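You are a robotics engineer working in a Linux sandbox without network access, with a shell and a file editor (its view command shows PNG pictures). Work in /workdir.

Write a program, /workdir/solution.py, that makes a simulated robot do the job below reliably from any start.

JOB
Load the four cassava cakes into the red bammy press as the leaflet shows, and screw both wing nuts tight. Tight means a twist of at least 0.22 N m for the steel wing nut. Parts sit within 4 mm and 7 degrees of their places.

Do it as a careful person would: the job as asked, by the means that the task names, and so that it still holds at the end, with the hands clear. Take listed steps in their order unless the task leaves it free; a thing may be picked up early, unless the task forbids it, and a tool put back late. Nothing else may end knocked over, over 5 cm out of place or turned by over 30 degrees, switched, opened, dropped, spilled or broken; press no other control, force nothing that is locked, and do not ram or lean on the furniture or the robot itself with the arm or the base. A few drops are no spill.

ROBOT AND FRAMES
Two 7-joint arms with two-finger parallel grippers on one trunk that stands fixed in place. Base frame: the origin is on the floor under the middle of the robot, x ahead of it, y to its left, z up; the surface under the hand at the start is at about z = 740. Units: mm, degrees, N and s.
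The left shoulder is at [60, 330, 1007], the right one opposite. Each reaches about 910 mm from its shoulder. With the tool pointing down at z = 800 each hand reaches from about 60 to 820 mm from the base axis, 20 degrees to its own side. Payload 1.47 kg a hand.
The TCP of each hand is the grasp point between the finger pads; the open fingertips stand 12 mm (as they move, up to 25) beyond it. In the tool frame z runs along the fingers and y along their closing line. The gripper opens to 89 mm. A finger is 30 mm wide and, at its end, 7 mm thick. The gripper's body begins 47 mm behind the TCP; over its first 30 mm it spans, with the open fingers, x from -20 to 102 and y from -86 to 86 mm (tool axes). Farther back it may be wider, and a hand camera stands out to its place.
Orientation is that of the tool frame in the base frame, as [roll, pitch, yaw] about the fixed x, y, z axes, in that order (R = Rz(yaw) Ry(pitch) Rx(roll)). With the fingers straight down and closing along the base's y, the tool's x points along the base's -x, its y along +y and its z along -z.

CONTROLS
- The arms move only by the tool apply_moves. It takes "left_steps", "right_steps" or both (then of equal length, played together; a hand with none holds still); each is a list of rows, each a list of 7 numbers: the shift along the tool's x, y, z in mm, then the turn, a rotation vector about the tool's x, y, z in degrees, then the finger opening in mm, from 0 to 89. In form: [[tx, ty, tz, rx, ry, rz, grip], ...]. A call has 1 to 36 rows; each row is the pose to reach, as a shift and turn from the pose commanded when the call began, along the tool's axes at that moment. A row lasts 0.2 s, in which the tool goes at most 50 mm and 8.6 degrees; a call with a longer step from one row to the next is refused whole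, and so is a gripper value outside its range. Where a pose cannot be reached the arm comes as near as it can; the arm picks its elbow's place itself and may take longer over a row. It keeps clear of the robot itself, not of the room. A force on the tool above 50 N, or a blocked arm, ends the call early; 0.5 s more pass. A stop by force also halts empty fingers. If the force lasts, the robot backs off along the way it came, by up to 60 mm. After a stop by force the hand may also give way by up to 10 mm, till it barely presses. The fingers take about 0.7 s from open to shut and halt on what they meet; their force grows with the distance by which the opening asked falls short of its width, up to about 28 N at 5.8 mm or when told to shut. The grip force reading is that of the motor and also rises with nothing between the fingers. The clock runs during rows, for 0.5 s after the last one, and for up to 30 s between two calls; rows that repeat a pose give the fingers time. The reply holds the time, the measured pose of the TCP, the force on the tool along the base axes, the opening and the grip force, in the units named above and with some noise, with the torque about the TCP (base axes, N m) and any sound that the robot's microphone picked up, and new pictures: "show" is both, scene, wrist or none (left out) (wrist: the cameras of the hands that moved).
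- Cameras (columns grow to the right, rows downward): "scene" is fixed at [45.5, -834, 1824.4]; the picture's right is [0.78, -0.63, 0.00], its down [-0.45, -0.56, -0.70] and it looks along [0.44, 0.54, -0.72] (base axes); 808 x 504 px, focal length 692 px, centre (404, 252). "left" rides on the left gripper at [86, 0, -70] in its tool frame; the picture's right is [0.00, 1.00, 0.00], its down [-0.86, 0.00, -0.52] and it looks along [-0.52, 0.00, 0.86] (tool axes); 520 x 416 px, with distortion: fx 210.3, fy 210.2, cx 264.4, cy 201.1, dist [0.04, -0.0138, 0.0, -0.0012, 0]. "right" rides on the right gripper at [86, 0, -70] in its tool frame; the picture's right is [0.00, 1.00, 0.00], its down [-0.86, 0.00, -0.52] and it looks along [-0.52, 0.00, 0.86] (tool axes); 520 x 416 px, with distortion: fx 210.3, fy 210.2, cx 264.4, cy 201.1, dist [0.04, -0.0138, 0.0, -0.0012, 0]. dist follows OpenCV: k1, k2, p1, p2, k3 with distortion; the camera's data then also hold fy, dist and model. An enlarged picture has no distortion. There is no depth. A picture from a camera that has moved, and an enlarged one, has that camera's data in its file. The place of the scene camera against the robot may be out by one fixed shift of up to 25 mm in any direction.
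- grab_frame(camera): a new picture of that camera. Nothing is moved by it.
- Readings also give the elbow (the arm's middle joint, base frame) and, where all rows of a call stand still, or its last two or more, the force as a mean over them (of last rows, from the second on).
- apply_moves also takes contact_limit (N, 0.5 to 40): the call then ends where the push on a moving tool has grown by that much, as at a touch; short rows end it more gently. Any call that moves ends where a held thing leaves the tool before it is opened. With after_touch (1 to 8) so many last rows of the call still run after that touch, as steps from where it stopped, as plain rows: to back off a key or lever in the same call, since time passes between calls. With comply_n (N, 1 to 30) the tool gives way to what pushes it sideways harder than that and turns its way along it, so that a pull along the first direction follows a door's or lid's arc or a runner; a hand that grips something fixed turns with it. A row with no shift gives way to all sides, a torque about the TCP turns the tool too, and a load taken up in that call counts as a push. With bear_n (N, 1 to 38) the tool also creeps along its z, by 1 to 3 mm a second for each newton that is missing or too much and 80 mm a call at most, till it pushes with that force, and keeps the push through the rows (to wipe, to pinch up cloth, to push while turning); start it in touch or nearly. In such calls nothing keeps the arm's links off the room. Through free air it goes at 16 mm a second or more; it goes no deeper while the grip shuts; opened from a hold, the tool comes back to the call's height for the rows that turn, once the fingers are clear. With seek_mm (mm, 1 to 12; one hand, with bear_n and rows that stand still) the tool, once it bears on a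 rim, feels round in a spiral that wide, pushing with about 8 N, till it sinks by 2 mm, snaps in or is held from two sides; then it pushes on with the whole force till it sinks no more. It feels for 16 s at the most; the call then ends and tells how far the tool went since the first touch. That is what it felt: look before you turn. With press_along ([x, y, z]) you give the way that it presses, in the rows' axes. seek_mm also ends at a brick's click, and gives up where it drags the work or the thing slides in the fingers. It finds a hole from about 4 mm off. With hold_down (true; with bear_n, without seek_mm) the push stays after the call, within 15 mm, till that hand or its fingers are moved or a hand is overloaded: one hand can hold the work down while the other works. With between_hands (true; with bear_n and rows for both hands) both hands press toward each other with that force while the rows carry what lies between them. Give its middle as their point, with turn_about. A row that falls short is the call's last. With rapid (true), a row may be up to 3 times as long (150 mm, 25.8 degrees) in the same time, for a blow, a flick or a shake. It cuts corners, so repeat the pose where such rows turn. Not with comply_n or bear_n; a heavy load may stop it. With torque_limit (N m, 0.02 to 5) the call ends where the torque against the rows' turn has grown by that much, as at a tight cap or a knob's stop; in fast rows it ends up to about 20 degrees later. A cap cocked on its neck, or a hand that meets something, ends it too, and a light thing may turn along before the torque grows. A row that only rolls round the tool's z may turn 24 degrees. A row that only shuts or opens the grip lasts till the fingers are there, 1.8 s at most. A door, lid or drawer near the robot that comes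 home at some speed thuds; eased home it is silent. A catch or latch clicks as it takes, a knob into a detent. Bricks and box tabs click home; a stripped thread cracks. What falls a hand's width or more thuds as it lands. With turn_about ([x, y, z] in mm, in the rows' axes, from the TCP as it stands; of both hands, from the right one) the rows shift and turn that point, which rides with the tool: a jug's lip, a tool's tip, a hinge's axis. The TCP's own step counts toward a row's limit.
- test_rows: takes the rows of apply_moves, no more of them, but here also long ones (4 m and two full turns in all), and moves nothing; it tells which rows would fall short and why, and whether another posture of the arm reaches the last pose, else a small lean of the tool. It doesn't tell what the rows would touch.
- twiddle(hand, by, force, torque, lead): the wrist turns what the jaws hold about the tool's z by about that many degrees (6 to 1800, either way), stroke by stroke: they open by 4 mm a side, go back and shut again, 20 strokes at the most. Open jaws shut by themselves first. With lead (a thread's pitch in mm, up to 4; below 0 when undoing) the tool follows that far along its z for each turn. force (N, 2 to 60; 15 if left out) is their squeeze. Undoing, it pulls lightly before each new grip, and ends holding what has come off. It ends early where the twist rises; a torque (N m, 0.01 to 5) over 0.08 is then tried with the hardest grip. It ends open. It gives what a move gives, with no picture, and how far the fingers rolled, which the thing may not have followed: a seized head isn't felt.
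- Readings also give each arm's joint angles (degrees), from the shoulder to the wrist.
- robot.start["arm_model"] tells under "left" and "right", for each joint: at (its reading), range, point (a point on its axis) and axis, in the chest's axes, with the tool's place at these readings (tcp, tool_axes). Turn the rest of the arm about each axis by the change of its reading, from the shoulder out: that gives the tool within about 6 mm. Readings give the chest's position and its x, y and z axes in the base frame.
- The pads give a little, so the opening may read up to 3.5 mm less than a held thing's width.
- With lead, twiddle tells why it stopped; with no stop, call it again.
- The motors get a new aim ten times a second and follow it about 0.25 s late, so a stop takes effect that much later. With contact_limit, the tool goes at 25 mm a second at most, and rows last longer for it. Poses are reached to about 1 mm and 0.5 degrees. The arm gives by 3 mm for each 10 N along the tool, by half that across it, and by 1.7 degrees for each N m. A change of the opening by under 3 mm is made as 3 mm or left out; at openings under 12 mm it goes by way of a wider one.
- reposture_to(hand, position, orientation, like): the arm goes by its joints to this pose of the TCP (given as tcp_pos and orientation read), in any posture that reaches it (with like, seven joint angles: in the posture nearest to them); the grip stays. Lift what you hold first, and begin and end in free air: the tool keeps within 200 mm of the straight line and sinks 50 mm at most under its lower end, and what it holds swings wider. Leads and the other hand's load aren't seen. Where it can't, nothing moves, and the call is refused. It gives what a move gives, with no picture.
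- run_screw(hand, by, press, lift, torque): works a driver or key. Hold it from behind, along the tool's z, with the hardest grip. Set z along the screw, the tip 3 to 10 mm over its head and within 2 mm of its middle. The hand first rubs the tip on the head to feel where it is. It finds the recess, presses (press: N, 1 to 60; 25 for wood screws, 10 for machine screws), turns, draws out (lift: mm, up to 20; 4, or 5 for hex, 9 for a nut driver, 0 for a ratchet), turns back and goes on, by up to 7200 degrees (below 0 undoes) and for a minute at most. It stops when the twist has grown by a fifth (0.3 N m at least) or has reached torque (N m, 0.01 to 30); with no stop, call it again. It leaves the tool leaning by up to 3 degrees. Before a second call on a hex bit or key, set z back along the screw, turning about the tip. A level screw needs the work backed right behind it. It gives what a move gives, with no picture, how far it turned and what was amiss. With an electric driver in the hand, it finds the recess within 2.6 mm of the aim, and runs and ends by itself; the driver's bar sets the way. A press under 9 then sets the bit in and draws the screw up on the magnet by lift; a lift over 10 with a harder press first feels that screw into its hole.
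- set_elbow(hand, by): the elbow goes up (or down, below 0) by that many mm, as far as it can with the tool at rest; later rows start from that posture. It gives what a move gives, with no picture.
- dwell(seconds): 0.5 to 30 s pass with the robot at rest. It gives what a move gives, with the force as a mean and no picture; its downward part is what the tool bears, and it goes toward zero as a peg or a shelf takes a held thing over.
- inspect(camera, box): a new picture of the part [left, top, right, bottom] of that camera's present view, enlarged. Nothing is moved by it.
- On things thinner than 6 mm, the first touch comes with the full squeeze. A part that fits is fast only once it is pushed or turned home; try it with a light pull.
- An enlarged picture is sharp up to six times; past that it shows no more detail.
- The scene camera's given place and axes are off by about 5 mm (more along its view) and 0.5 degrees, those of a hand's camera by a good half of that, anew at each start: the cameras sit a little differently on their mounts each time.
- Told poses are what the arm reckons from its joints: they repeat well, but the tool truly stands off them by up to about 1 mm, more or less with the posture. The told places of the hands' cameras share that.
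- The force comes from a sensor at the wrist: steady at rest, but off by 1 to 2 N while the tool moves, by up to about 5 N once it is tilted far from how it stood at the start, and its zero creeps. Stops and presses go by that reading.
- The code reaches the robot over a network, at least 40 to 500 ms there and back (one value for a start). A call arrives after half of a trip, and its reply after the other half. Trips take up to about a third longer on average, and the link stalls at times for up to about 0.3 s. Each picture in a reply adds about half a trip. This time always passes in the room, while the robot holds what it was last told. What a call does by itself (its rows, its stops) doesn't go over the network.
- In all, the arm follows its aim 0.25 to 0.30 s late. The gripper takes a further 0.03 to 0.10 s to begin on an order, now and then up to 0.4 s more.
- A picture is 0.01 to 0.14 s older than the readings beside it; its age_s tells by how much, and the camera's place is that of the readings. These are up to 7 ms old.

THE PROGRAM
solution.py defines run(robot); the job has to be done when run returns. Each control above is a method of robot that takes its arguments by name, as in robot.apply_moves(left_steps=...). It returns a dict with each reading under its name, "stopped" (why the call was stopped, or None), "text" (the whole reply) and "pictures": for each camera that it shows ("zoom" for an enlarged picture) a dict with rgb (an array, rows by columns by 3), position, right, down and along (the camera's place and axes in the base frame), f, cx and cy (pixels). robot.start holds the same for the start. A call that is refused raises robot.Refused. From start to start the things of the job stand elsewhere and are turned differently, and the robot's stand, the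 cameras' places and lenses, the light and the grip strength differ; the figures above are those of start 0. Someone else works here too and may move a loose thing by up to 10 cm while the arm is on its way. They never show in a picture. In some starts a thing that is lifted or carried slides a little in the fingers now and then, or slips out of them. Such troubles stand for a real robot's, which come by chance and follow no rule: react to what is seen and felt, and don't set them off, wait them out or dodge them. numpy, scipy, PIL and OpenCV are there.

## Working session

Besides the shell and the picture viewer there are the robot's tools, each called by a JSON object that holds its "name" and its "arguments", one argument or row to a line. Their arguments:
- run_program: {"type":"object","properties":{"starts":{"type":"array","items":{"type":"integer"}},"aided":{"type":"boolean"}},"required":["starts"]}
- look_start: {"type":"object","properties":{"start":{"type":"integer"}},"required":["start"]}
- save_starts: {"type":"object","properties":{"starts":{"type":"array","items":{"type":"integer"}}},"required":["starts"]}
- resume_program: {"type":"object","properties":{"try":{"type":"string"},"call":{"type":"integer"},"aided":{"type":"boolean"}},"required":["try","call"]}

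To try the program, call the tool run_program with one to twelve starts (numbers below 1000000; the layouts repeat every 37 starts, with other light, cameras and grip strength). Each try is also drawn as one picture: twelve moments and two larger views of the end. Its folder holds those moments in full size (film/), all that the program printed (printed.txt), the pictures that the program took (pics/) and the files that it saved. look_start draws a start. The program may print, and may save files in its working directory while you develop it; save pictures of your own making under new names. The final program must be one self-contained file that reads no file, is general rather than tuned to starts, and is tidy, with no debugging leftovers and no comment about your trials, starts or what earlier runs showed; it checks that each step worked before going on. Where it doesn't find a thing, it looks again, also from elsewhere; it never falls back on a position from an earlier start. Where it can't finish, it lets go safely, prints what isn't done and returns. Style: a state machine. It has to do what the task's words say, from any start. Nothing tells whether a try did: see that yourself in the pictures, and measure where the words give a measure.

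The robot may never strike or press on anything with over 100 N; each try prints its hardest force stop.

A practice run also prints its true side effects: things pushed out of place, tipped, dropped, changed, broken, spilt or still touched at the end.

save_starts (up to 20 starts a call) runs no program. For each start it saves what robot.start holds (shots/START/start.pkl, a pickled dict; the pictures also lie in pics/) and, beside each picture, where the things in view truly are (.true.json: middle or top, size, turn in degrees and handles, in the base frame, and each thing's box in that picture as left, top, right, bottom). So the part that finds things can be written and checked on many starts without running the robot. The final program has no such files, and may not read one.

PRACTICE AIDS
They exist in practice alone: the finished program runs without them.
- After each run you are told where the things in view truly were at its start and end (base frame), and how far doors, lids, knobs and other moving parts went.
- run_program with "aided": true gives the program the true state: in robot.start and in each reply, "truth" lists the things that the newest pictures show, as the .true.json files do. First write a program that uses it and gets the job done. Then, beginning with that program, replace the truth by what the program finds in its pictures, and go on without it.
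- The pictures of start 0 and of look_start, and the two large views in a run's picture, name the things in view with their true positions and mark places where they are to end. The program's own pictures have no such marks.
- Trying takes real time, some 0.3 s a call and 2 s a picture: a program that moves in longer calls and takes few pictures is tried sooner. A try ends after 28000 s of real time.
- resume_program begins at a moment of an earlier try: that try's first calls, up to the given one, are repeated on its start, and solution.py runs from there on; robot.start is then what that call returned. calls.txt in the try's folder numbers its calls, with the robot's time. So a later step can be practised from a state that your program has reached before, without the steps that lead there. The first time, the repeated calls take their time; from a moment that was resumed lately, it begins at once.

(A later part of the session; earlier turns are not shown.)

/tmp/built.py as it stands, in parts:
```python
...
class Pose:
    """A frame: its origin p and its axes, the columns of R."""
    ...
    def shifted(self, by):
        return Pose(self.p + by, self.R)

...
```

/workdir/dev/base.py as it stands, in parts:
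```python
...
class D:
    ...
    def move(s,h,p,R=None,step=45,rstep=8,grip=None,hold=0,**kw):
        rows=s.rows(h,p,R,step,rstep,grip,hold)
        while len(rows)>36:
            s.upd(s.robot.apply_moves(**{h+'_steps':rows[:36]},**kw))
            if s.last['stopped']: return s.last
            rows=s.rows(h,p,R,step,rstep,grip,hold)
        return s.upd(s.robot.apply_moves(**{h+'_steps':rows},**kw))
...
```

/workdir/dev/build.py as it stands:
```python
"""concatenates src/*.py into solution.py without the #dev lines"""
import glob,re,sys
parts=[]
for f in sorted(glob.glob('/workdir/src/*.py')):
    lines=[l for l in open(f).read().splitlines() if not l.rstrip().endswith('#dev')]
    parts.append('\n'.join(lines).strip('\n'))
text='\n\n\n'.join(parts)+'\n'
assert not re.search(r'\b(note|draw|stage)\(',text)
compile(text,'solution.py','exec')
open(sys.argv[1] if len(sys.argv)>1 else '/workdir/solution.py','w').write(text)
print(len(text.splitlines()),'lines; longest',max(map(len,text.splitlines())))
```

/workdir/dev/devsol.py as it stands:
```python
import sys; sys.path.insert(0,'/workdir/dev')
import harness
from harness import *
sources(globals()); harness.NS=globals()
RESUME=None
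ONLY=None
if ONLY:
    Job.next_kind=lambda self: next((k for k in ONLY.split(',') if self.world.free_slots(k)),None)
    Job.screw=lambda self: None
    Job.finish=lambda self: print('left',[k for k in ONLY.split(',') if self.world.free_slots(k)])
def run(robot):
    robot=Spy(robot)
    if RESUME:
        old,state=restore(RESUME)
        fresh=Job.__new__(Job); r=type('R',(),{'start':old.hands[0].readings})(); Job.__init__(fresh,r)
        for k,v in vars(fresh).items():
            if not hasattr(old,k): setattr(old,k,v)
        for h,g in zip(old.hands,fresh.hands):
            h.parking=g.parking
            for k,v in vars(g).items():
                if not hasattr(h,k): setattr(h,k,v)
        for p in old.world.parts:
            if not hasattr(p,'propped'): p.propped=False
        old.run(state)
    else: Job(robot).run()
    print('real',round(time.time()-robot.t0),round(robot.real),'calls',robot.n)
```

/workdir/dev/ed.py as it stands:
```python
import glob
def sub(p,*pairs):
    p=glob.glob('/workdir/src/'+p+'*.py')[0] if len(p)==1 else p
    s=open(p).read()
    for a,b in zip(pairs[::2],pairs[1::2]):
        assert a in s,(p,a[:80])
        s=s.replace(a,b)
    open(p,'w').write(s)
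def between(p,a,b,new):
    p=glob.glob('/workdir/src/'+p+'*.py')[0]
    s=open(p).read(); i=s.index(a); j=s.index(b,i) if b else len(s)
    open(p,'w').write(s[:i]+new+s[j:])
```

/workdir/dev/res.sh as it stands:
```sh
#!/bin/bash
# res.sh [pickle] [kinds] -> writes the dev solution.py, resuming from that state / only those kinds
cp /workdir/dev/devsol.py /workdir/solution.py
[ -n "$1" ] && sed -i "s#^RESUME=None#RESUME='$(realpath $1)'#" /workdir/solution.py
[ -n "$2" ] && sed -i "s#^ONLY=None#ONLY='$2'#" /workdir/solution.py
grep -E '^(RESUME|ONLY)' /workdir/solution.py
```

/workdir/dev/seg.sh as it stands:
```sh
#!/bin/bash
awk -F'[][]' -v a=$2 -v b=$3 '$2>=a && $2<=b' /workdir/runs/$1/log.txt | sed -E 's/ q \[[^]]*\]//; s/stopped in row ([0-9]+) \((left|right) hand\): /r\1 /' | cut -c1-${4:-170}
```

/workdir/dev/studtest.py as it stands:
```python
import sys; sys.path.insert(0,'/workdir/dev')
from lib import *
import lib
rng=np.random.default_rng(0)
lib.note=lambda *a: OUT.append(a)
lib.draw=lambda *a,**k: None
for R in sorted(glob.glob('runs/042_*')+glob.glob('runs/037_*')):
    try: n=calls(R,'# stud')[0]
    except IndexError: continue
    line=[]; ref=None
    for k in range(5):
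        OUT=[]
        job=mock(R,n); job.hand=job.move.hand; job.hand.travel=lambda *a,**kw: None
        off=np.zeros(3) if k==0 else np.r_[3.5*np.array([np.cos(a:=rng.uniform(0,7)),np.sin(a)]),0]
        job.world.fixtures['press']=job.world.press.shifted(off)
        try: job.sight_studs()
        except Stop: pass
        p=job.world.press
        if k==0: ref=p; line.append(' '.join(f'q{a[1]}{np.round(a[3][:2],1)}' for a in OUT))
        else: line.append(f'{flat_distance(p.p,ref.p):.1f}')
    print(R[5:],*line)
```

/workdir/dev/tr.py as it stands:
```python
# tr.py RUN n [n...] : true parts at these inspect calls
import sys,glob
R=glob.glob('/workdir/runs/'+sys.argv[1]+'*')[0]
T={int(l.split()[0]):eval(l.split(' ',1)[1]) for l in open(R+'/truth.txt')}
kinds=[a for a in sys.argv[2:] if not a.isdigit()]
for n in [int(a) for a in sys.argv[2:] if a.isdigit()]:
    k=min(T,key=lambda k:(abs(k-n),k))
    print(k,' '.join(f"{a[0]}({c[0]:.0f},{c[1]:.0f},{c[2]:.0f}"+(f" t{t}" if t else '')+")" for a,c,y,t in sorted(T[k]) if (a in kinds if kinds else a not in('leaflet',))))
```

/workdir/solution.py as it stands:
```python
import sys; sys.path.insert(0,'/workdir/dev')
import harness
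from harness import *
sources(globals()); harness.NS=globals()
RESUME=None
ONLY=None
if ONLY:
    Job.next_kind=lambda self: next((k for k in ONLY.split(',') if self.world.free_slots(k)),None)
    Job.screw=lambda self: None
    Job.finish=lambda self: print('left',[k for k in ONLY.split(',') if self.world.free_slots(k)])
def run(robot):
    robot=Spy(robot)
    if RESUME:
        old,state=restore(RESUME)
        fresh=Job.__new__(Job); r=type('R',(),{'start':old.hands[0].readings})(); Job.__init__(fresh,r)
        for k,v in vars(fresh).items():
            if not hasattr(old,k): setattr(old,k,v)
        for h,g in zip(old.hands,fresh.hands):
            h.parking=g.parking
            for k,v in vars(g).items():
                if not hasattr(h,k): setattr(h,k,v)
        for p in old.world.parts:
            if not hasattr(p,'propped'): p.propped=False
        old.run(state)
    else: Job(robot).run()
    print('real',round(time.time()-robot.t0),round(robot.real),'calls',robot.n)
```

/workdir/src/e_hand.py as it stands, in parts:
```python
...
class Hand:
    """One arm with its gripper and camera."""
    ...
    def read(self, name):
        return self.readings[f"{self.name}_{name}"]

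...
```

```bash
cd /workdir; python - <<'E'
import sys; sys.path.insert(0,'dev')
from ed import sub
sub('g','[Pose(stud + sum(shifts))], 7 - 4 * len(shifts), ','[Pose(stud)], 7, ')
E
python dev/studtest.py | cut -c1-80 | awk '{print}' | head -24 | grep -E "731|311|304|306|427|617"
dev/res.sh; python - <<'E'
s=open('/workdir/solution.py').read()
hook='''
import random
MODE=random.choice(['miss','hang','hang'])
_ms=Job.measure_seat; _wg=Hand.wiggle; ONCE={'seat':1,'wig':MODE=='hang'}
def ms(self,view):
    seat=_ms(self,view)
    if self.move.part.kind=='bar' and ONCE['seat']:
        ONCE['seat']=0; a=random.uniform(0,6.283); r=3.8 if MODE=='miss' else 2.0
        if MODE=='hang': a=random.choice([0,3.14])+random.uniform(-.8,.8)
        print('forced',MODE,round(a,1)); seat=seat.shifted(np.array([r*np.cos(a),r*np.sin(a),0]))
    return seat
def wg(self):
    if ONCE['wig']: ONCE['wig']=0; return
    _wg(self)
Job.measure_seat=ms; Hand.wiggle=wg
'''
s=s.replace('def run(robot):',hook+'def run(robot):')
open('/workdir/solution.py','w').write(s); open('/workdir/dev/exp_hang.py','w').write(s)
E
```

```text
037_start304 q0.56[1.3 0.9] q0.9[1.2 3.1] 0.7 0.7 0.7 0.7
037_start306 q0.5[-1. -2.] q0.89[0.  6.2] 0.7 0.7 0.7 0.7
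037_start311 q1.0[-1.2  1.4] q0.97[-1.1 -6.5] 0.0 0.0 0.6 0.0
042_start427 q0.63[ 1.2 -3.1] q0.96[ 0.3 -6.7] 0.7 0.7 0.7 0.7
042_start617 q1.0[-2.8 -1.4] q1.0[-2.6 -6.9] 0.0 0.0 0.0 0.0
042_start731 q0.86[-3.3  1.8] 3.5 3.5 3.5 3.5
RESUME=None
ONLY=None
```

{"name": "run_program", "arguments": {
  "starts": [731,1002,1004,1006,1009,1012,1015,1019,1022,1024,1026,1029],
  "aided": true
}}

```text
start 731: the program ran to its end; ended at 1089 s after 449 calls; force stops 0; side effects: none; picture: runs/043_start731/film.png
truly, at the start (base frame, mm): press ring middle [425.0, 64.0, 758.0], turned 3.0 degrees; cassava cake middle [555.0, -454.0, 755.0], turned -83.0 degrees; wooden plunger middle [755.0, 161.0, 760.0], turned -115.0 degrees; press ring middle [529.0, 133.0, 758.0], turned 163.0 degrees; cassava cake middle [564.0, -533.0, 755.0], turned -83.0 degrees; wooden plunger middle [469.0, -25.0, 760.0], turned 13.0 degrees; press ring middle [671.0, 182.0, 758.0], turned 55.0 degrees; cassava cake middle [634.0, -444.0, 755.0], turned -83.0 degrees; wooden plunger middle [667.0, -178.0, 760.0], turned -116.0 degrees; press ring middle [712.0, 255.0, 758.0], turned -49.0 degrees; cassava cake middle [644.0, -524.0, 755.0], turned -83.0 degrees; wooden plunger middle [400.0, -282.0, 760.0], turned 55.0 degrees; press bar middle [406.0, -126.0, 749.0], turned 138.0 degrees; steel wing nut middle [695.0, 86.0, 749.0], turned -95.0 degrees; steel wing nut middle [702.0, -340.0, 751.0], turned -96.0 degrees
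truly, at the end (base frame, mm): press ring middle [593.0, -239.0, 778.0], turned -37.0 degrees; wooden plunger middle [593.0, -43.0, 802.0], turned -134.0 degrees; press ring middle [593.0, -174.0, 778.0], turned 136.0 degrees; wooden plunger middle [593.0, -174.0, 802.0], turned -7.0 degrees; press ring middle [594.0, -108.0, 778.0], turned 28.0 degrees; wooden plunger middle [594.0, -108.0, 802.0], turned -106.0 degrees; press ring middle [592.0, -43.0, 778.0], turned -76.0 degrees; wooden plunger middle [593.0, -239.0, 802.0], turned 54.0 degrees; press bar middle [594.0, -142.0, 831.0], turned 90.0 degrees; steel wing nut middle [593.0, 12.0, 852.0], turned -23.0 degrees; steel wing nut middle [593.0, -294.0, 851.0], turned -25.0 degrees; leaflet middle [878.0, -75.0, 873.0], turned -98.0 degrees
Step 'fetch' did not work out: the fingers missed the ring
forced hang -0.7
The press is loaded and both nuts are tight.
real 1148 1035 calls 449

start 1002: the program ran to its end; ended at 1017 s after 487 calls; force stops 0; side effects: none; picture: runs/043_start1002/film.png
truly, at the start (base frame, mm): press ring middle [480.0, 267.0, 758.0], turned 132.0 degrees; cassava cake middle [550.0, -336.0, 755.0], turned -84.0 degrees; wooden plunger middle [676.0, 87.0, 760.0], turned -75.0 degrees; press ring middle [563.0, 172.0, 758.0], turned -3.0 degrees; cassava cake middle [558.0, -416.0, 755.0], turned -84.0 degrees; wooden plunger middle [723.0, -26.0, 760.0], turned -61.0 degrees; press ring middle [605.0, 254.0, 758.0], turned 123.0 degrees; cassava cake middle [630.0, -328.0, 755.0], turned -84.0 degrees; wooden plunger middle [675.0, -95.0, 760.0], turned -78.0 degrees; press ring middle [764.0, 204.0, 758.0], turned -32.0 degrees; cassava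 cake middle [638.0, -408.0, 755.0], turned -84.0 degrees; wooden plunger middle [679.0, -198.0, 760.0], turned -78.0 degrees; press bar middle [473.0, 5.0, 749.0], turned -72.0 degrees; steel wing nut middle [826.0, 306.0, 749.0], turned -84.0 degrees; steel wing nut middle [737.0, -274.0, 751.0], turned -75.0 degrees; blue enamel tray middle [594.0, -372.0, 746.0], turned -84.0 degrees
truly, at the end (base frame, mm): press ring middle [592.0, 28.0, 778.0], turned 112.0 degrees; cassava cake middle [593.0, -169.0, 771.0], turned -71.0 degrees; wooden plunger middle [592.0, 28.0, 802.0], turned -84.0 degrees; press ring middle [592.0, -38.0, 778.0], turned -21.0 degrees; wooden plunger middle [591.0, -39.0, 802.0], turned -61.0 degrees; press ring middle [592.0, -105.0, 778.0], turned 91.0 degrees; wooden plunger middle [591.0, -170.0, 802.0], turned -88.0 degrees; press ring middle [592.0, -170.0, 778.0], turned -64.0 degrees; wooden plunger middle [592.0, -106.0, 802.0], turned -68.0 degrees; press bar middle [593.0, -71.0, 831.0], turned -90.0 degrees; steel wing nut middle [593.0, 82.0, 851.0], turned -137.0 degrees; steel wing nut middle [593.0, -224.0, 851.0], turned -16.0 degrees; leaflet middle [892.0, -71.0, 873.0], turned -90.0 degrees; blue enamel tray middle [594.0, -372.0, 746.0], turned -84.0 degrees
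Step 'carry' did not work out: stopped in row 5 (left hand): the held thing left the tool; the commanded pose is now the measured one
forced hang 3.7
The press is loaded and both nuts are tight.
real 1133 1020 calls 487

start 1004: the program ran to its end; ended at 1256 s after 534 calls; force stops 0; side effects: none; picture: runs/043_start1004/film.png
truly, at the start (base frame, mm): press ring middle [676.0, 221.0, 758.0], turned -105.0 degrees; cassava cake middle [628.0, -384.0, 755.0], turned -116.0 degrees; wooden plunger middle [627.0, 286.0, 760.0], turned -138.0 degrees; press ring middle [651.0, 88.0, 758.0], turned 52.0 degrees; cassava cake middle [593.0, -456.0, 755.0], turned -116.0 degrees; wooden plunger middle [775.0, 67.0, 760.0], turned -129.0 degrees; press ring middle [725.0, 125.0, 758.0], turned 136.0 degrees; cassava cake middle [700.0, -418.0, 755.0], turned -116.0 degrees; wooden plunger middle [759.0, -19.0, 760.0], turned -80.0 degrees; press ring middle [455.0, 233.0, 758.0], turned -39.0 degrees; cassava cake middle [665.0, -491.0, 755.0], turned -116.0 degrees; wooden plunger middle [735.0, -276.0, 760.0], turned -98.0 degrees; press bar middle [531.0, -95.0, 749.0], turned -88.0 degrees; steel wing nut middle [616.0, 166.0, 749.0], turned 62.0 degrees; steel wing nut middle [767.0, -341.0, 751.0], turned -91.0 degrees
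truly, at the end (base frame, mm): press ring middle [665.0, -42.0, 778.0], turned -125.0 degrees; cassava cake middle [665.0, -41.0, 771.0], turned -84.0 degrees; wooden plunger middle [666.0, -42.0, 802.0], turned -161.0 degrees; press ring middle [664.0, -175.0, 778.0], turned 33.0 degrees; wooden plunger middle [662.0, -109.0, 802.0], turned -148.0 degrees; press ring middle [662.0, -109.0, 778.0], turned 118.0 degrees; cassava cake middle [663.0, -110.0, 771.0], turned -83.0 degrees; wooden plunger middle [665.0, -241.0, 802.0], turned -109.0 degrees; press ring middle [665.0, -241.0, 778.0], turned -89.0 degrees; wooden plunger middle [664.0, -175.0, 802.0], turned -88.0 degrees; press bar middle [665.0, -141.0, 831.0], turned -90.0 degrees; steel wing nut middle [664.0, 12.0, 852.0], turned 31.0 degrees; steel wing nut middle [664.0, -294.0, 851.0], turned -75.0 degrees; leaflet middle [962.0, -141.0, 873.0], turned -90.0 degrees
Step 'carry' did not work out: stopped in row 7 (left hand): the held thing left the tool; the commanded pose is now the measured one
forced hang 0.5
The press is loaded and both nuts are tight.
real 1271 1177 calls 534

start 1006: the program ran to its end; ended at 932 s after 465 calls; force stops 0; side effects: none; picture: runs/043_start1006/film.png
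truly, at the start (base frame, mm): press ring middle [644.0, 114.0, 758.0], turned -171.0 degrees; cassava cake middle [472.0, -537.0, 755.0], turned -77.0 degrees; wooden plunger middle [669.0, -101.0, 760.0], turned -88.0 degrees; press ring middle [733.0, 9.0, 758.0], turned 136.0 degrees; cassava cake middle [490.0, -615.0, 755.0], turned -77.0 degrees; wooden plunger middle [727.0, -157.0, 760.0], turned -93.0 degrees; press ring middle [577.0, 54.0, 758.0], turned 103.0 degrees; cassava cake middle [550.0, -520.0, 755.0], turned -77.0 degrees; wooden plunger middle [685.0, -231.0, 760.0], turned -64.0 degrees; press ring middle [506.0, -15.0, 758.0], turned 161.0 degrees; cassava cake middle [568.0, -598.0, 755.0], turned -77.0 degrees; wooden plunger middle [709.0, -366.0, 760.0], turned -88.0 degrees; press bar middle [385.0, -256.0, 749.0], turned 95.0 degrees; steel wing nut middle [510.0, 136.0, 749.0], turned 161.0 degrees; steel wing nut middle [704.0, -451.0, 751.0], turned -69.0 degrees; blue enamel tray middle [520.0, -567.0, 746.0], turned -77.0 degrees
truly, at the end (base frame, mm): press ring middle [594.0, -113.0, 778.0], turned 169.0 degrees; wooden plunger middle [593.0, -245.0, 802.0], turned -99.0 degrees; press ring middle [594.0, -179.0, 778.0], turned 119.0 degrees; wooden plunger middle [593.0, -113.0, 802.0], turned -84.0 degrees; press ring middle [593.0, -245.0, 778.0], turned 73.0 degrees; cassava cake middle [592.0, -244.0, 771.0], turned -50.0 degrees; wooden plunger middle [595.0, -310.0, 802.0], turned -74.0 degrees; press ring middle [594.0, -311.0, 778.0], turned 132.0 degrees; wooden plunger middle [595.0, -179.0, 802.0], turned -68.0 degrees; press bar middle [593.0, -213.0, 831.0], turned 90.0 degrees; steel wing nut middle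 [593.0, -365.0, 851.0], turned -126.0 degrees; steel wing nut middle [593.0, -59.0, 851.0], turned -127.0 degrees; leaflet middle [892.0, -212.0, 873.0], turned -90.0 degrees
Step 'carry' did not work out: stopped in row 16 (right hand): the held thing left the tool; the commanded pose is now the measured one
forced hang 0.3
The press is loaded and both nuts are tight.
real 1012 902 calls 465

start 1009: the program ran to its end; ended at 938 s after 461 calls; force stops 0; side effects: none; picture: runs/043_start1009/film.png
truly, at the start (base frame, mm): press ring middle [574.0, -19.0, 758.0], turned 105.0 degrees; cassava cake middle [551.0, -499.0, 755.0], turned -90.0 degrees; wooden plunger middle [735.0, -90.0, 760.0], turned -85.0 degrees; press ring middle [540.0, 117.0, 758.0], turned 165.0 degrees; cassava cake middle [551.0, -579.0, 755.0], turned -90.0 degrees; wooden plunger middle [781.0, -161.0, 760.0], turned -115.0 degrees; press ring middle [749.0, 190.0, 758.0], turned -51.0 degrees; cassava cake middle [631.0, -500.0, 755.0], turned -90.0 degrees; wooden plunger middle [754.0, -237.0, 760.0], turned -81.0 degrees; press ring middle [791.0, 18.0, 758.0], turned -78.0 degrees; cassava cake middle [631.0, -580.0, 755.0], turned -90.0 degrees; wooden plunger middle [769.0, -324.0, 760.0], turned -90.0 degrees; press bar middle [484.0, -138.0, 749.0], turned -57.0 degrees; steel wing nut middle [628.0, 148.0, 749.0], turned 72.0 degrees; steel wing nut middle [778.0, -399.0, 751.0], turned -123.0 degrees; blue enamel tray middle [591.0, -540.0, 746.0], turned -90.0 degrees
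truly, at the end (base frame, mm): press ring middle [664.0, -245.0, 778.0], turned 85.0 degrees; cassava cake middle [666.0, -113.0, 771.0], turned -41.0 degrees; wooden plunger middle [665.0, -113.0, 802.0], turned -75.0 degrees; press ring middle [662.0, -311.0, 778.0], turned 121.0 degrees; wooden plunger middle [663.0, -180.0, 802.0], turned -115.0 degrees; press ring middle [665.0, -112.0, 778.0], turned -83.0 degrees; cassava cake middle [665.0, -180.0, 771.0], turned -61.0 degrees; wooden plunger middle [664.0, -245.0, 802.0], turned -82.0 degrees; press ring middle [663.0, -179.0, 778.0], turned -157.0 degrees; cassava cake middle [664.0, -247.0, 771.0], turned -54.0 degrees; wooden plunger middle [662.0, -311.0, 802.0], turned -92.0 degrees; press bar middle [664.0, -213.0, 831.0], turned -90.0 degrees; steel wing nut middle [664.0, -59.0, 851.0], turned -109.0 degrees; steel wing nut middle [664.0, -365.0, 851.0], turned -40.0 degrees; leaflet middle [962.0, -212.0, 873.0], turned -90.0 degrees
forced hang 0.1
The press is loaded and both nuts are tight.
real 1045 933 calls 461

start 1012: the program ran to its end; ended at 1033 s after 487 calls; force stops 0; side effects: none; picture: runs/043_start1012/film.png
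truly, at the start (base frame, mm): press ring middle [553.0, 128.0, 758.0], turned 90.0 degrees; cassava cake middle [695.0, -472.0, 755.0], turned -73.0 degrees; wooden plunger middle [764.0, 28.0, 760.0], turned 131.0 degrees; press ring middle [707.0, 274.0, 758.0], turned 65.0 degrees; cassava cake middle [718.0, -549.0, 755.0], turned -73.0 degrees; wooden plunger middle [748.0, 179.0, 760.0], turned 32.0 degrees; press ring middle [611.0, 208.0, 758.0], turned 18.0 degrees; cassava cake middle [771.0, -449.0, 755.0], turned -73.0 degrees; wooden plunger middle [781.0, -100.0, 760.0], turned -74.0 degrees; press ring middle [677.0, 69.0, 758.0], turned 77.0 degrees; cassava cake middle [795.0, -525.0, 755.0], turned -73.0 degrees; wooden plunger middle [743.0, -236.0, 760.0], turned -112.0 degrees; press bar middle [532.0, -153.0, 749.0], turned -89.0 degrees; steel wing nut middle [854.0, 146.0, 749.0], turned 38.0 degrees; steel wing nut middle [779.0, -326.0, 751.0], turned -90.0 degrees
truly, at the end (base frame, mm): press ring middle [662.0, -173.0, 778.0], turned 60.0 degrees; wooden plunger middle [664.0, -109.0, 802.0], turned 117.0 degrees; press ring middle [664.0, -43.0, 778.0], turned 45.0 degrees; wooden plunger middle [664.0, -43.0, 802.0], turned 11.0 degrees; press ring middle [664.0, -240.0, 778.0], turned -72.0 degrees; cassava cake middle [663.0, -174.0, 771.0], turned -54.0 degrees; wooden plunger middle [663.0, -172.0, 802.0], turned -80.0 degrees; press ring middle [664.0, -109.0, 778.0], turned 96.0 degrees; cassava cake middle [664.0, -110.0, 771.0], turned -44.0 degrees; wooden plunger middle [664.0, -239.0, 802.0], turned -111.0 degrees; press bar middle [664.0, -140.0, 831.0], turned -90.0 degrees; steel wing nut middle [664.0, 12.0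, 852.0], turned 128.0 degrees; steel wing nut middle [664.0, -294.0, 851.0], turned -155.0 degrees; leaflet middle [961.0, -139.0, 873.0], turned -90.0 degrees
forced miss 0.5
Step 'set_in' did not work out: the bar does not go in
The press is loaded and both nuts are tight.
real 1127 1023 calls 487

start 1015: the program ran to its end; ended at 1192 s after 466 calls; force stops 0; side effects: none; picture: runs/043_start1015/film.png
truly, at the start (base frame, mm): press ring middle [616.0, 221.0, 758.0], turned -129.0 degrees; cassava cake middle [539.0, -430.0, 755.0], turned -90.0 degrees; wooden plunger middle [716.0, 129.0, 760.0], turned -85.0 degrees; press ring middle [627.0, 102.0, 758.0], turned -137.0 degrees; cassava cake middle [539.0, -510.0, 755.0], turned -90.0 degrees; wooden plunger middle [758.0, -49.0, 760.0], turned -114.0 degrees; press ring middle [722.0, 269.0, 758.0], turned 44.0 degrees; cassava cake middle [619.0, -430.0, 755.0], turned -90.0 degrees; wooden plunger middle [741.0, -177.0, 760.0], turned -52.0 degrees; press ring middle [545.0, 167.0, 758.0], turned 44.0 degrees; cassava cake middle [619.0, -510.0, 755.0], turned -90.0 degrees; wooden plunger middle [778.0, -266.0, 760.0], turned -104.0 degrees; press bar middle [451.0, -42.0, 749.0], turned -101.0 degrees; steel wing nut middle [776.0, 64.0, 751.0], turned -115.0 degrees; steel wing nut middle [778.0, -409.0, 749.0], turned -83.0 degrees
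truly, at the end (base frame, mm): press ring middle [665.0, -43.0, 778.0], turned -149.0 degrees; wooden plunger middle [666.0, -44.0, 802.0], turned -95.0 degrees; press ring middle [665.0, -240.0, 778.0], turned 174.0 degrees; wooden plunger middle [664.0, -240.0, 802.0], turned -133.0 degrees; press ring middle [663.0, -109.0, 778.0], turned 13.0 degrees; wooden plunger middle [663.0, -108.0, 802.0], turned -41.0 degrees; press ring middle [664.0, -175.0, 778.0], turned -6.0 degrees; wooden plunger middle [664.0, -174.0, 802.0], turned -94.0 degrees; press bar middle [663.0, -141.0, 831.0], turned -90.0 degrees; steel wing nut middle [664.0, 12.0, 851.0], turned 162.0 degrees; steel wing nut middle [664.0, -294.0, 851.0], turned 13.0 degrees; leaflet middle [962.0, -141.0, 873.0], turned -90.0 degrees
forced miss 5.4
Step 'set_in' did not work out: the bar does not go in
The press is loaded and both nuts are tight.
real 1264 1140 calls 466

start 1019: the program ran to its end; ended at 1022 s after 507 calls; force stops 0; side effects: none; picture: runs/043_start1019/film.png
truly, at the start (base frame, mm): press ring middle [641.0, 151.0, 758.0], turned -132.0 degrees; cassava cake middle [609.0, -557.0, 755.0], turned -79.0 degrees; wooden plunger middle [511.0, 89.0, 760.0], turned 175.0 degrees; press ring middle [767.0, 22.0, 758.0], turned 40.0 degrees; cassava cake middle [624.0, -635.0, 755.0], turned -79.0 degrees; wooden plunger middle [715.0, -128.0, 760.0], turned -64.0 degrees; press ring middle [758.0, 126.0, 758.0], turned -67.0 degrees; cassava cake middle [687.0, -541.0, 755.0], turned -79.0 degrees; wooden plunger middle [761.0, -314.0, 760.0], turned -76.0 degrees; press ring middle [640.0, 15.0, 758.0], turned 127.0 degrees; cassava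 cake middle [703.0, -620.0, 755.0], turned -79.0 degrees; wooden plunger middle [704.0, -375.0, 760.0], turned -119.0 degrees; press bar middle [453.0, -242.0, 749.0], turned 130.0 degrees; steel wing nut middle [528.0, -22.0, 749.0], turned 91.0 degrees; steel wing nut middle [452.0, -379.0, 749.0], turned -147.0 degrees
truly, at the end (base frame, mm): press ring middle [628.0, -215.0, 778.0], turned -127.0 degrees; cassava cake middle [628.0, -148.0, 771.0], turned -44.0 degrees; wooden plunger middle [630.0, -148.0, 802.0], turned 144.0 degrees; press ring middle [629.0, -148.0, 778.0], turned 70.0 degrees; wooden plunger middle [629.0, -346.0, 802.0], turned -83.0 degrees; press ring middle [629.0, -347.0, 778.0], turned -147.0 degrees; cassava cake middle [629.0, -346.0, 771.0], turned -59.0 degrees; wooden plunger middle [628.0, -214.0, 802.0], turned -66.0 degrees; press ring middle [629.0, -280.0, 778.0], turned 96.0 degrees; cassava cake middle [630.0, -215.0, 771.0], turned -43.0 degrees; wooden plunger middle [630.0, -280.0, 802.0], turned -109.0 degrees; press bar middle [628.0, -248.0, 831.0], turned 90.0 degrees; steel wing nut middle [628.0, -94.0, 851.0], turned 3.0 degrees; steel wing nut middle [628.0, -400.0, 851.0], turned -145.0 degrees; leaflet middle [917.0, -213.0, 873.0], turned -88.0 degrees
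Step 'fetch' did not work out: the fingers missed the ring
Step 'carry' did not work out: stopped in row 14 (right hand): the held thing left the tool; the commanded pose is now the measured one
Step 'carry' did not work out: stopped in row 6 (right hand): the held thing left the tool; the commanded pose is now the measured one
forced miss 3.6
Step 'set_in' did not work out: the bar does not go in
Step 'carry' did not work out: stopped in row 5 (right hand): the held thing left the tool; the commanded pose is now the measured one
The press is loaded and both nuts are tight.
real 1184 1065 calls 507

start 1022: the program ran to its end; ended at 1109 s after 528 calls; force stops 0; side effects: none; picture: runs/043_start1022/film.png
truly, at the start (base frame, mm): press ring middle [679.0, 25.0, 758.0], turned 89.0 degrees; cassava cake middle [599.0, -587.0, 755.0], turned -63.0 degrees; wooden plunger middle [747.0, -84.0, 760.0], turned -76.0 degrees; press ring middle [399.0, 18.0, 758.0], turned -90.0 degrees; cassava cake middle [635.0, -658.0, 755.0], turned -63.0 degrees; wooden plunger middle [551.0, -348.0, 760.0], turned -90.0 degrees; press ring middle [769.0, 112.0, 758.0], turned -159.0 degrees; cassava cake middle [670.0, -550.0, 755.0], turned -63.0 degrees; wooden plunger middle [801.0, 2.0, 760.0], turned 123.0 degrees; press ring middle [631.0, 140.0, 758.0], turned 176.0 degrees; cassava cake middle [706.0, -621.0, 755.0], turned -63.0 degrees; wooden plunger middle [746.0, -398.0, 760.0], turned -76.0 degrees; press bar middle [409.0, -269.0, 749.0], turned 69.0 degrees; steel wing nut middle [517.0, -77.0, 749.0], turned 172.0 degrees; steel wing nut middle [530.0, -427.0, 749.0], turned 122.0 degrees
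truly, at the end (base frame, mm): press ring middle [628.0, -345.0, 778.0], turned 31.0 degrees; cassava cake middle [629.0, -280.0, 771.0], turned -27.0 degrees; wooden plunger middle [630.0, -215.0, 802.0], turned -86.0 degrees; press ring middle [629.0, -280.0, 778.0], turned -132.0 degrees; wooden plunger middle [629.0, -281.0, 802.0], turned -80.0 degrees; press ring middle [630.0, -215.0, 778.0], turned -178.0 degrees; cassava cake middle [630.0, -214.0, 771.0], turned -27.0 degrees; wooden plunger middle [629.0, -148.0, 802.0], turned 152.0 degrees; press ring middle [629.0, -148.0, 778.0], turned 176.0 degrees; cassava cake middle [628.0, -346.0, 771.0], turned -34.0 degrees; wooden plunger middle [627.0, -344.0, 802.0], turned -77.0 degrees; press bar middle [628.0, -247.0, 831.0], turned 90.0 degrees; steel wing nut middle [628.0, -94.0, 851.0], turned 0.0 degrees; steel wing nut middle [628.0, -400.0, 852.0], turned -177.0 degrees; leaflet middle [927.0, -247.0, 873.0], turned -90.0 degrees
forced hang -0.7
The press is loaded and both nuts are tight.
real 1224 1094 calls 528

start 1024: the program ran to its end; ended at 946 s after 471 calls; force stops 0; side effects: none; picture: runs/043_start1024/film.png
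truly, at the start (base frame, mm): press ring middle [489.0, 183.0, 758.0], turned 176.0 degrees; cassava cake middle [657.0, -374.0, 755.0], turned -120.0 degrees; wooden plunger middle [718.0, 21.0, 760.0], turned -101.0 degrees; press ring middle [428.0, 319.0, 758.0], turned 27.0 degrees; cassava cake middle [617.0, -443.0, 755.0], turned -120.0 degrees; wooden plunger middle [741.0, -65.0, 760.0], turned -95.0 degrees; press ring middle [723.0, 292.0, 758.0], turned 134.0 degrees; cassava cake middle [726.0, -414.0, 755.0], turned -120.0 degrees; wooden plunger middle [769.0, -140.0, 760.0], turned -56.0 degrees; press ring middle [630.0, 123.0, 758.0], turned -144.0 degrees; cassava cake middle [686.0, -484.0, 755.0], turned -120.0 degrees; wooden plunger middle [481.0, -345.0, 760.0], turned -143.0 degrees; press bar middle [492.0, -68.0, 749.0], turned -77.0 degrees; steel wing nut middle [735.0, 101.0, 749.0], turned -1.0 degrees; steel wing nut middle [711.0, -263.0, 751.0], turned -85.0 degrees
truly, at the end (base frame, mm): press ring middle [628.0, -205.0, 778.0], turned 136.0 degrees; wooden plunger middle [629.0, -8.0, 802.0], turned -110.0 degrees; press ring middle [628.0, -8.0, 778.0], turned -3.0 degrees; wooden plunger middle [629.0, -73.0, 802.0], turned -97.0 degrees; press ring middle [628.0, -73.0, 778.0], turned 105.0 degrees; wooden plunger middle [627.0, -205.0, 802.0], turned -56.0 degrees; press ring middle [628.0, -139.0, 778.0], turned -166.0 degrees; wooden plunger middle [628.0, -139.0, 802.0], turned -123.0 degrees; press bar middle [628.0, -107.0, 831.0], turned -90.0 degrees; steel wing nut middle [628.0, 47.0, 851.0], turned -73.0 degrees; steel wing nut middle [628.0, -259.0, 851.0], turned 5.0 degrees; leaflet middle [927.0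, -106.0, 873.0], turned -90.0 degrees
forced miss 4.0
The press is loaded and both nuts are tight.
real 1050 944 calls 471

start 1026: the program ran to its end; ended at 1017 s after 499 calls; force stops 0; side effects: none; picture: runs/043_start1026/film.png
truly, at the start (base frame, mm): press ring middle [582.0, 161.0, 758.0], turned 144.0 degrees; cassava cake middle [621.0, -491.0, 755.0], turned -108.0 degrees; wooden plunger middle [632.0, 19.0, 760.0], turned 74.0 degrees; press ring middle [822.0, 117.0, 758.0], turned -111.0 degrees; cassava cake middle [596.0, -567.0, 755.0], turned -108.0 degrees; wooden plunger middle [711.0, -163.0, 760.0], turned -95.0 degrees; press ring middle [402.0, 66.0, 758.0], turned -177.0 degrees; cassava cake middle [697.0, -516.0, 755.0], turned -108.0 degrees; wooden plunger middle [677.0, -228.0, 760.0], turned -74.0 degrees; press ring middle [677.0, 120.0, 758.0], turned -121.0 degrees; cassava cake middle [671.0, -592.0, 755.0], turned -108.0 degrees; wooden plunger middle [699.0, -337.0, 760.0], turned -96.0 degrees; press bar middle [437.0, -210.0, 749.0], turned -122.0 degrees; steel wing nut middle [719.0, 62.0, 749.0], turned -154.0 degrees; steel wing nut middle [473.0, -404.0, 749.0], turned 108.0 degrees
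truly, at the end (base frame, mm): press ring middle [593.0, -310.0, 778.0], turned 103.0 degrees; cassava cake middle [593.0, -310.0, 771.0], turned -95.0 degrees; wooden plunger middle [592.0, -311.0, 802.0], turned 44.0 degrees; press ring middle [592.0, -244.0, 778.0], turned -141.0 degrees; cassava cake middle [594.0, -180.0, 771.0], turned -72.0 degrees; wooden plunger middle [593.0, -180.0, 802.0], turned -95.0 degrees; press ring middle [593.0, -180.0, 778.0], turned 155.0 degrees; cassava cake middle [594.0, -115.0, 771.0], turned -72.0 degrees; wooden plunger middle [591.0, -244.0, 802.0], turned -74.0 degrees; press ring middle [593.0, -114.0, 778.0], turned -142.0 degrees; cassava cake middle [593.0, -245.0, 771.0], turned -78.0 degrees; wooden plunger middle [592.0, -114.0, 802.0], turned -75.0 degrees; press bar middle [593.0, -212.0, 831.0], turned -90.0 degrees; steel wing nut middle [593.0, -59.0, 851.0], turned 36.0 degrees; steel wing nut middle [593.0, -365.0, 852.0], turned -13.0 degrees; leaflet middle [892.0, -212.0, 873.0], turned -90.0 degrees
Step 'carry' did not work out: stopped in row 10 (right hand): the held thing left the tool; the commanded pose is now the measured one
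forced miss 2.5
Step 'carry' did not work out: stopped in row 14 (left hand): the held thing left the tool; the commanded pose is now the measured one
The press is loaded and both nuts are tight.
real 1149 1022 calls 499

start 1029: the program ran to its end; ended at 1011 s after 471 calls; force stops 0; side effects: none; picture: runs/043_start1029/film.png
truly, at the start (base frame, mm): press ring middle [572.0, 122.0, 758.0], turned -143.0 degrees; cassava cake middle [585.0, -500.0, 755.0], turned -78.0 degrees; wooden plunger middle [696.0, -71.0, 760.0], turned -67.0 degrees; press ring middle [359.0, -10.0, 758.0], turned 99.0 degrees; cassava cake middle [602.0, -578.0, 755.0], turned -78.0 degrees; wooden plunger middle [741.0, -154.0, 760.0], turned -63.0 degrees; press ring middle [688.0, 107.0, 758.0], turned 131.0 degrees; cassava cake middle [663.0, -483.0, 755.0], turned -78.0 degrees; wooden plunger middle [696.0, -228.0, 760.0], turned -65.0 degrees; press ring middle [617.0, 3.0, 758.0], turned -118.0 degrees; cassava cake middle [680.0, -561.0, 755.0], turned -78.0 degrees; wooden plunger middle [690.0, -330.0, 760.0], turned -83.0 degrees; press bar middle [479.0, -183.0, 749.0], turned -106.0 degrees; steel wing nut middle [507.0, 168.0, 749.0], turned -97.0 degrees; steel wing nut middle [732.0, -409.0, 751.0], turned -98.0 degrees
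truly, at the end (base frame, mm): press ring middle [594.0, -311.0, 778.0], turned -173.0 degrees; wooden plunger middle [594.0, -111.0, 802.0], turned -66.0 degrees; press ring middle [594.0, -178.0, 778.0], turned 31.0 degrees; wooden plunger middle [595.0, -178.0, 802.0], turned -62.0 degrees; press ring middle [594.0, -112.0, 778.0], turned 112.0 degrees; wooden plunger middle [595.0, -244.0, 802.0], turned -64.0 degrees; press ring middle [594.0, -244.0, 778.0], turned -142.0 degrees; wooden plunger middle [595.0, -311.0, 802.0], turned -83.0 degrees; press bar middle [593.0, -213.0, 831.0], turned -90.0 degrees; steel wing nut middle [593.0, -365.0, 851.0], turned -150.0 degrees; steel wing nut middle [593.0, -59.0, 851.0], turned -156.0 degrees; leaflet middle [896.0, -216.0, 873.0], turned -90.0 degrees
Step 'carry' did not work out: stopped in row 11 (right hand): the held thing left the tool; the commanded pose is now the measured one
Step 'fetch' did not work out: the fingers missed the ring
forced miss 5.5
The press is loaded and both nuts are tight.
real 1060 978 calls 471
```

```bash
cd /workdir; for d in runs/043_*; do echo -n "${d#runs/043_} $(grep forced $d/printed.txt): "; awk '/# move bar/{f=1} /# move nut/{f=0} (f&&/# (lowered|sought|wiggled)/){gsub(/ +/," "); sub(/ lift.*/,""); $1="";$2="";$4=""; printf "%s;",$0} /== ease/{printf " EASE@%s",$1}' $d/log.txt | cut -c1-230; echo; done | grep -v '^$'; for r in 043_start731 043_start1019 043_start1029 042_start503; do n=$(grep -m1 "TROUBLE the fingers missed" runs/$r/log.txt | sed -E 's/^\[([0-9]+)\].*/\1/'); echo "== $r $n"; dev/seg.sh $r $((n-6)) $n 130 | grep -E "apply|shift"; k=ring; [ $r = 042_start503 ] && k=cake; python dev/tr.py $r $((n-8)) $((n+1)) $k | cut -c1-160; done
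```

```text
start1002 forced hang 3.7:   lowered:  [ 0.16 -0.06 25.59];  sought:  [1.86 1.14 1.29];  wiggled:  [1.86 1.14 1.29];
start1004 forced hang 0.5:   lowered:  [-0.48 -0.25 5.04];  sought:  [-1.18 0.55 -4.96];  wiggled:  [-0.88 0.45 -2.16]; EASE@[381]
start1006 forced hang 0.3:   lowered:  [-0.42 0.41 23.81];  sought:  [-0.52 -0.29 -2.39];  wiggled:  [-0.52 -0.39 -2.09];
start1009 forced hang 0.1:   lowered:  [ 0.5 0.76 25.07];  sought:  [-1.7 -0.44 -5.23];  wiggled:  [-1.6 -0.54 -3.43];
start1012 forced miss 0.5:   lowered:  [ 0.72 -0.18 26.93];  sought:  [-0.18 -1.78 18.53];  lowered:  [-0.43 0.34 -0.23];  wiggled:  [-0.13 0.74 -0.83];
start1015 forced miss 5.4:   lowered:  [ 0.19 0.62 26.36];  sought:  [-0.11 3.22 8.96];  lowered:  [0.91 0.62 1.96];  wiggled:  [-0.29 0.52 1.96];
start1019 forced miss 3.6:   lowered:  [ 0.67 -0.52 25.89];  sought:  [1.37 2.88 8.49];  lowered:  [ 0.79 -0.7 -1.31];  wiggled:  [-0.01 -0.5 -2.01];
start1022 forced hang -0.7:   lowered:  [-0.31 0.08 3.65];  wiggled:  [-0.41 0.78 2.25]; EASE@[384]
start1024 forced miss 4.0:   lowered:  [ 0.6 0.74 25.89];  sought:  [ 2.4 3.04 -2.31];  wiggled:  [ 2.2 2.64 -2.51];
start1026 forced miss 2.5:   lowered:  [ 0.53 -0.2 26.01];  sought:  [ 2.83 -1. -2.59];  wiggled:  [ 2.93 -1.4 -2.59];
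start1029 forced miss 5.5:   lowered:  [-0.22 -0.22 25.83];  sought:  [-2.82 2.88 -2.17];  wiggled:  [-3.02 2.58 -2.17];
start731 forced hang -0.7:   lowered:  [ 0.36 -0.14 19.97];  sought:  [-0.84 1.16 -2.33];  wiggled:  [-0.84 1.06 -2.03];
== 043_start731 43
[37] l apply 18  t108 [670.4, 181.1, 842.4] [-179.8, 0.1, -40.0] F [0.0, 0.1, 0.0] op 65.0 64.7 0.1 
[38] # pick shift [3.54 0.34 0.  ] [-0.  0.  0.] gap 12.0
[39] l apply 3  t110 [673.4, 180.4, 815.1] [179.8, -0.1, -40.0] F [0.1, 0.0, 0.3] op 65.0 64.7 0.0 
[40] l apply 2  t112 [672.6, 181.9, 814.4] [179.8, -0.1, -40.0] F [0.2, 0.2, 0.2] op 65.0 64.7 0.0 
[41] l apply 2  t113 [673.6, 181.4, 815.2] [-179.7, 0.1, -40.0] F [0.1, 0.1, 0.2] op 65.0 64.7 0.0 
[42] l apply 11 {'contact_limit': 6} t116 [673.1, 181.3, 772.5] [179.8, -0.1, -40.0] F [0.1, -0.1, 0.2] op 65.0 64.7 0.1 
[43] l apply 3  t118 [673.0, 181.3, 772.7] [179.8, -0.1, -40.0] F [0.0, -0.1, 0.2] op 42.0 41.9 0.0 
34 r(425,64,758) r(529,133,758) r(671,182,758) r(712,255,758)
47 r(425,64,758) r(529,133,758) r(606,218,758) r(712,255,758)
== 043_start1019 41
[35] l apply 2  t83 [560.4, 579.7, 1056.9] [179.7, 0.0, -63.1] F [0.1, -0.1, 0.4] op 89.0 88.8 0.0 
[36] r apply 26  t89 [641.0, 16.1, 844.3] [180.0, -0.4, 119.8] F [-0.3, 0.2, 0.1] op 65.0 64.8 0.0 
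[37] # pick shift [-0.23 -0.35  0.  ] [ 0. -0. -0.] gap 12.0
[38] r apply 3  t91 [639.0, 14.2, 815.0] [179.8, 0.2, 120.3] F [0.0, 0.2, -0.1] op 65.0 64.8 0.0 
[39] r apply 2  t92 [638.9, 15.3, 814.4] [-179.7, 0.1, 119.7] F [-0.3, 0.2, 0.1] op 65.0 64.8 0.1 
[40] r apply 11 {'contact_limit': 6} t94 [639.4, 14.5, 772.9] [179.8, 0.2, 119.7] F [-0.2, 0.1, 0.1] op 65.0 64.8 0.2 
[41] r apply 3  t96 [639.4, 14.5, 772.9] [179.8, 0.2, 120.2] F [0.1, 0.2, 0.0] op 42.0 42.0 0.1 
33 r(640,15,758) r(641,151,758) r(758,126,758) r(767,22,758)
45 r(576,44,758) r(641,151,758) r(758,126,758) r(767,22,758)
== 043_start1029 99
[93] r apply 9  t205 [593.3, -243.3, 853.1] [-179.7, -0.6, 80.7] F [0.0, -0.1, -0.3] op 59.0 59.2 0.1 
[95] r apply 17  t210 [571.9, 123.0, 840.6] [-179.9, 0.4, 109.9] F [0.0, -0.3, 0.1] op 65.0 65.2 0.0 
[96] # pick shift [ 1.3  -0.83  0.  ] [ 0. -0.  0.] gap 12.0
[97] r apply 3  t212 [572.3, 122.0, 814.8] [-180.0, -0.2, 109.9] F [-0.1, -0.2, 0.1] op 65.0 65.2 0.1 
[98] r apply 11 {'contact_limit': 6} t215 [572.5, 121.4, 772.8] [-180.0, -0.1, 109.9] F [-0.1, 0.1, 0.0] op 65.0 65.2 0.1 
[99] r apply 3  t217 [572.4, 121.3, 772.8] [-180.0, -0.2, 109.9] F [0.2, 0.0, -0.1] op 42.0 42.0 0.1 
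94 r(572,122,758) r(593,-245,778) r(593,-113,778) r(594,-179,778)
103 r(589,41,758) r(593,-245,778) r(593,-113,778) r(594,-179,778)
== 042_start503 121
[115] r apply 11 {'contact_limit': 6} t243 [673.9, -594.3, 776.6] [179.8, -0.1, 69.9] F [-0.6, 0.4, 0.2] op 56.0 55.4 0.0 
[116] r apply 3  t244 [673.9, -594.3, 776.6] [179.8, -0.1, 70.4] F [-0.4, 0.5, 0.4] op 45.0 45.7 0.1 
[117] r apply 3  t246 [673.9, -594.3, 776.6] [179.8, -0.1, 70.4] F [-0.2, 0.6, 0.4] op 38.0 37.4 0.2 
[118] r apply 3  t247 [673.9, -594.3, 776.6] [179.8, -0.1, 70.4] F [-0.7, 0.7, 0.4] op 38.0 37.4 0.0 
[119] r apply 3  t248 [673.9, -594.3, 776.6] [179.8, -0.1, 70.4] F [-0.4, 0.7, 0.5] op 45.0 45.7 0.1 
[120] r apply 3  t250 [673.9, -594.3, 776.6] [179.8, -0.1, 70.4] F [-0.4, 0.7, 0.4] op 36.5 36.4 0.1 
[121] r apply 3  t251 [673.9, -594.3, 776.6] [179.8, -0.1, 70.4] F [-0.3, 0.6, 0.4] op 36.5 36.4 0.0 
112 c(576,-651,755) c(593,-185,771) c(653,-671,755) c(674,-594,755)
125 c(576,-651,755) c(593,-185,771) c(605,-601,755) c(653,-671,755)
```

```bash
cd /workdir; python dev/build.py && python dev/lint.py; cp solution.py dev/built_044.py; diff dev/built_040.py solution.py; dev/res.sh
```

```text
2029 lines; longest 125
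unused __call__
unused __matmul__
[] []
1066c1066
<         swayed += [pose.shifted(side * pose.R[:, 1]) for side in (1.3, -1.3)]
---
>         swayed += [pose.shifted(side * pose.R[:, axis]) for axis in (1, 0) for side in (1.3, -1.3)]
1546,1547c1546,1549
< # The twist (N m) at which the nuts are left, and the most that is used to draw a high bar home.
< TIGHT, TIGHTEST = 0.5, 0.8
---
> # The twist (N m) at which the nuts are left, and the most that is used to draw a high bar home or to slacken a nut.
> TIGHT, TIGHTEST, LOOSENING = 0.5, 0.8, 1.1
> # A nut that gets tight this far over its place shows that the bar hangs on the stud; it is eased down so often.
> HANGING, EASINGS = 1.7, 3
1561c1563
<         self.surveys, self.steps, self.misses, self.nudges = 0, 0, 0, 0
---
>         self.surveys, self.steps, self.misses, self.nudges, self.easings = 0, 0, 0, 0, 0
1714c1716
<             fit = view.locate(SHAPES["stud"], [Pose(stud)], 3, (3, 3, 0.01, 0.01, 0.01, 0.01), screens)
---
>             fit = view.locate(SHAPES["stud"], [Pose(stud)], 7, (3, 3, 0.01, 0.01, 0.01, 0.01), screens)
1801,1803d1802
<         if kind == "bar" and hand.pose.p[2] - place.p[2] < SEATING[kind]:
<             hand.wiggle()
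<             hand.lower(place.raised(-2), force, step)
1805a1805,1807
>         if kind == "bar" and hand.pose.p[2] - place.p[2] < 2 * SEATING[kind]:
>             hand.wiggle()
>             hand.lower(hand.pose.raised(place.p[2] - 2 - hand.pose.p[2]), force, step)
1968a1971,1974
>         heights = self.nut_heights()
>         if heights[slot] > BAR_TOP + HANGING and self.easings < EASINGS:
>             self.tight, self.easings = set(), self.easings + 1
>             return "ease"
1972,1973c1978
<         low, high = sorted(self.nut_heights().values())
<         if high > BAR_TOP + 0.7 and self.torque < TIGHTEST:
---
>         if max(heights.values()) > BAR_TOP + 0.7 and self.torque < TIGHTEST:
1975,1976c1980,1981
<             return "ease" if high - low > 2.5 else "tighten"
<         self.tight = {slot for slot, height in self.nut_heights().items() if height < BAR_TOP + 3}
---
>             return "tighten"
>         self.tight = {slot for slot, height in heights.items() if height < BAR_TOP + HANGING}
1983c1988
<             self.turn_nut(slot, max(heights[slot] + 0.5, BAR_TOP + 2.5), 10, 2 * TIGHTEST, way=-1)
---
>             self.turn_nut(slot, max(heights[slot] + 0.5, BAR_TOP + 2.5), 5, LOOSENING, way=-1)
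2008c2013
<         undone += [f"nut {slot + 1} is not tight" for slot in range(COUNT["nut"]) if slot not in self.tight]
---
>         undone += [f"nut {slot + 1} is not down and tight" for slot in range(COUNT["nut"]) if slot not in self.tight]
RESUME=None
ONLY=None
```

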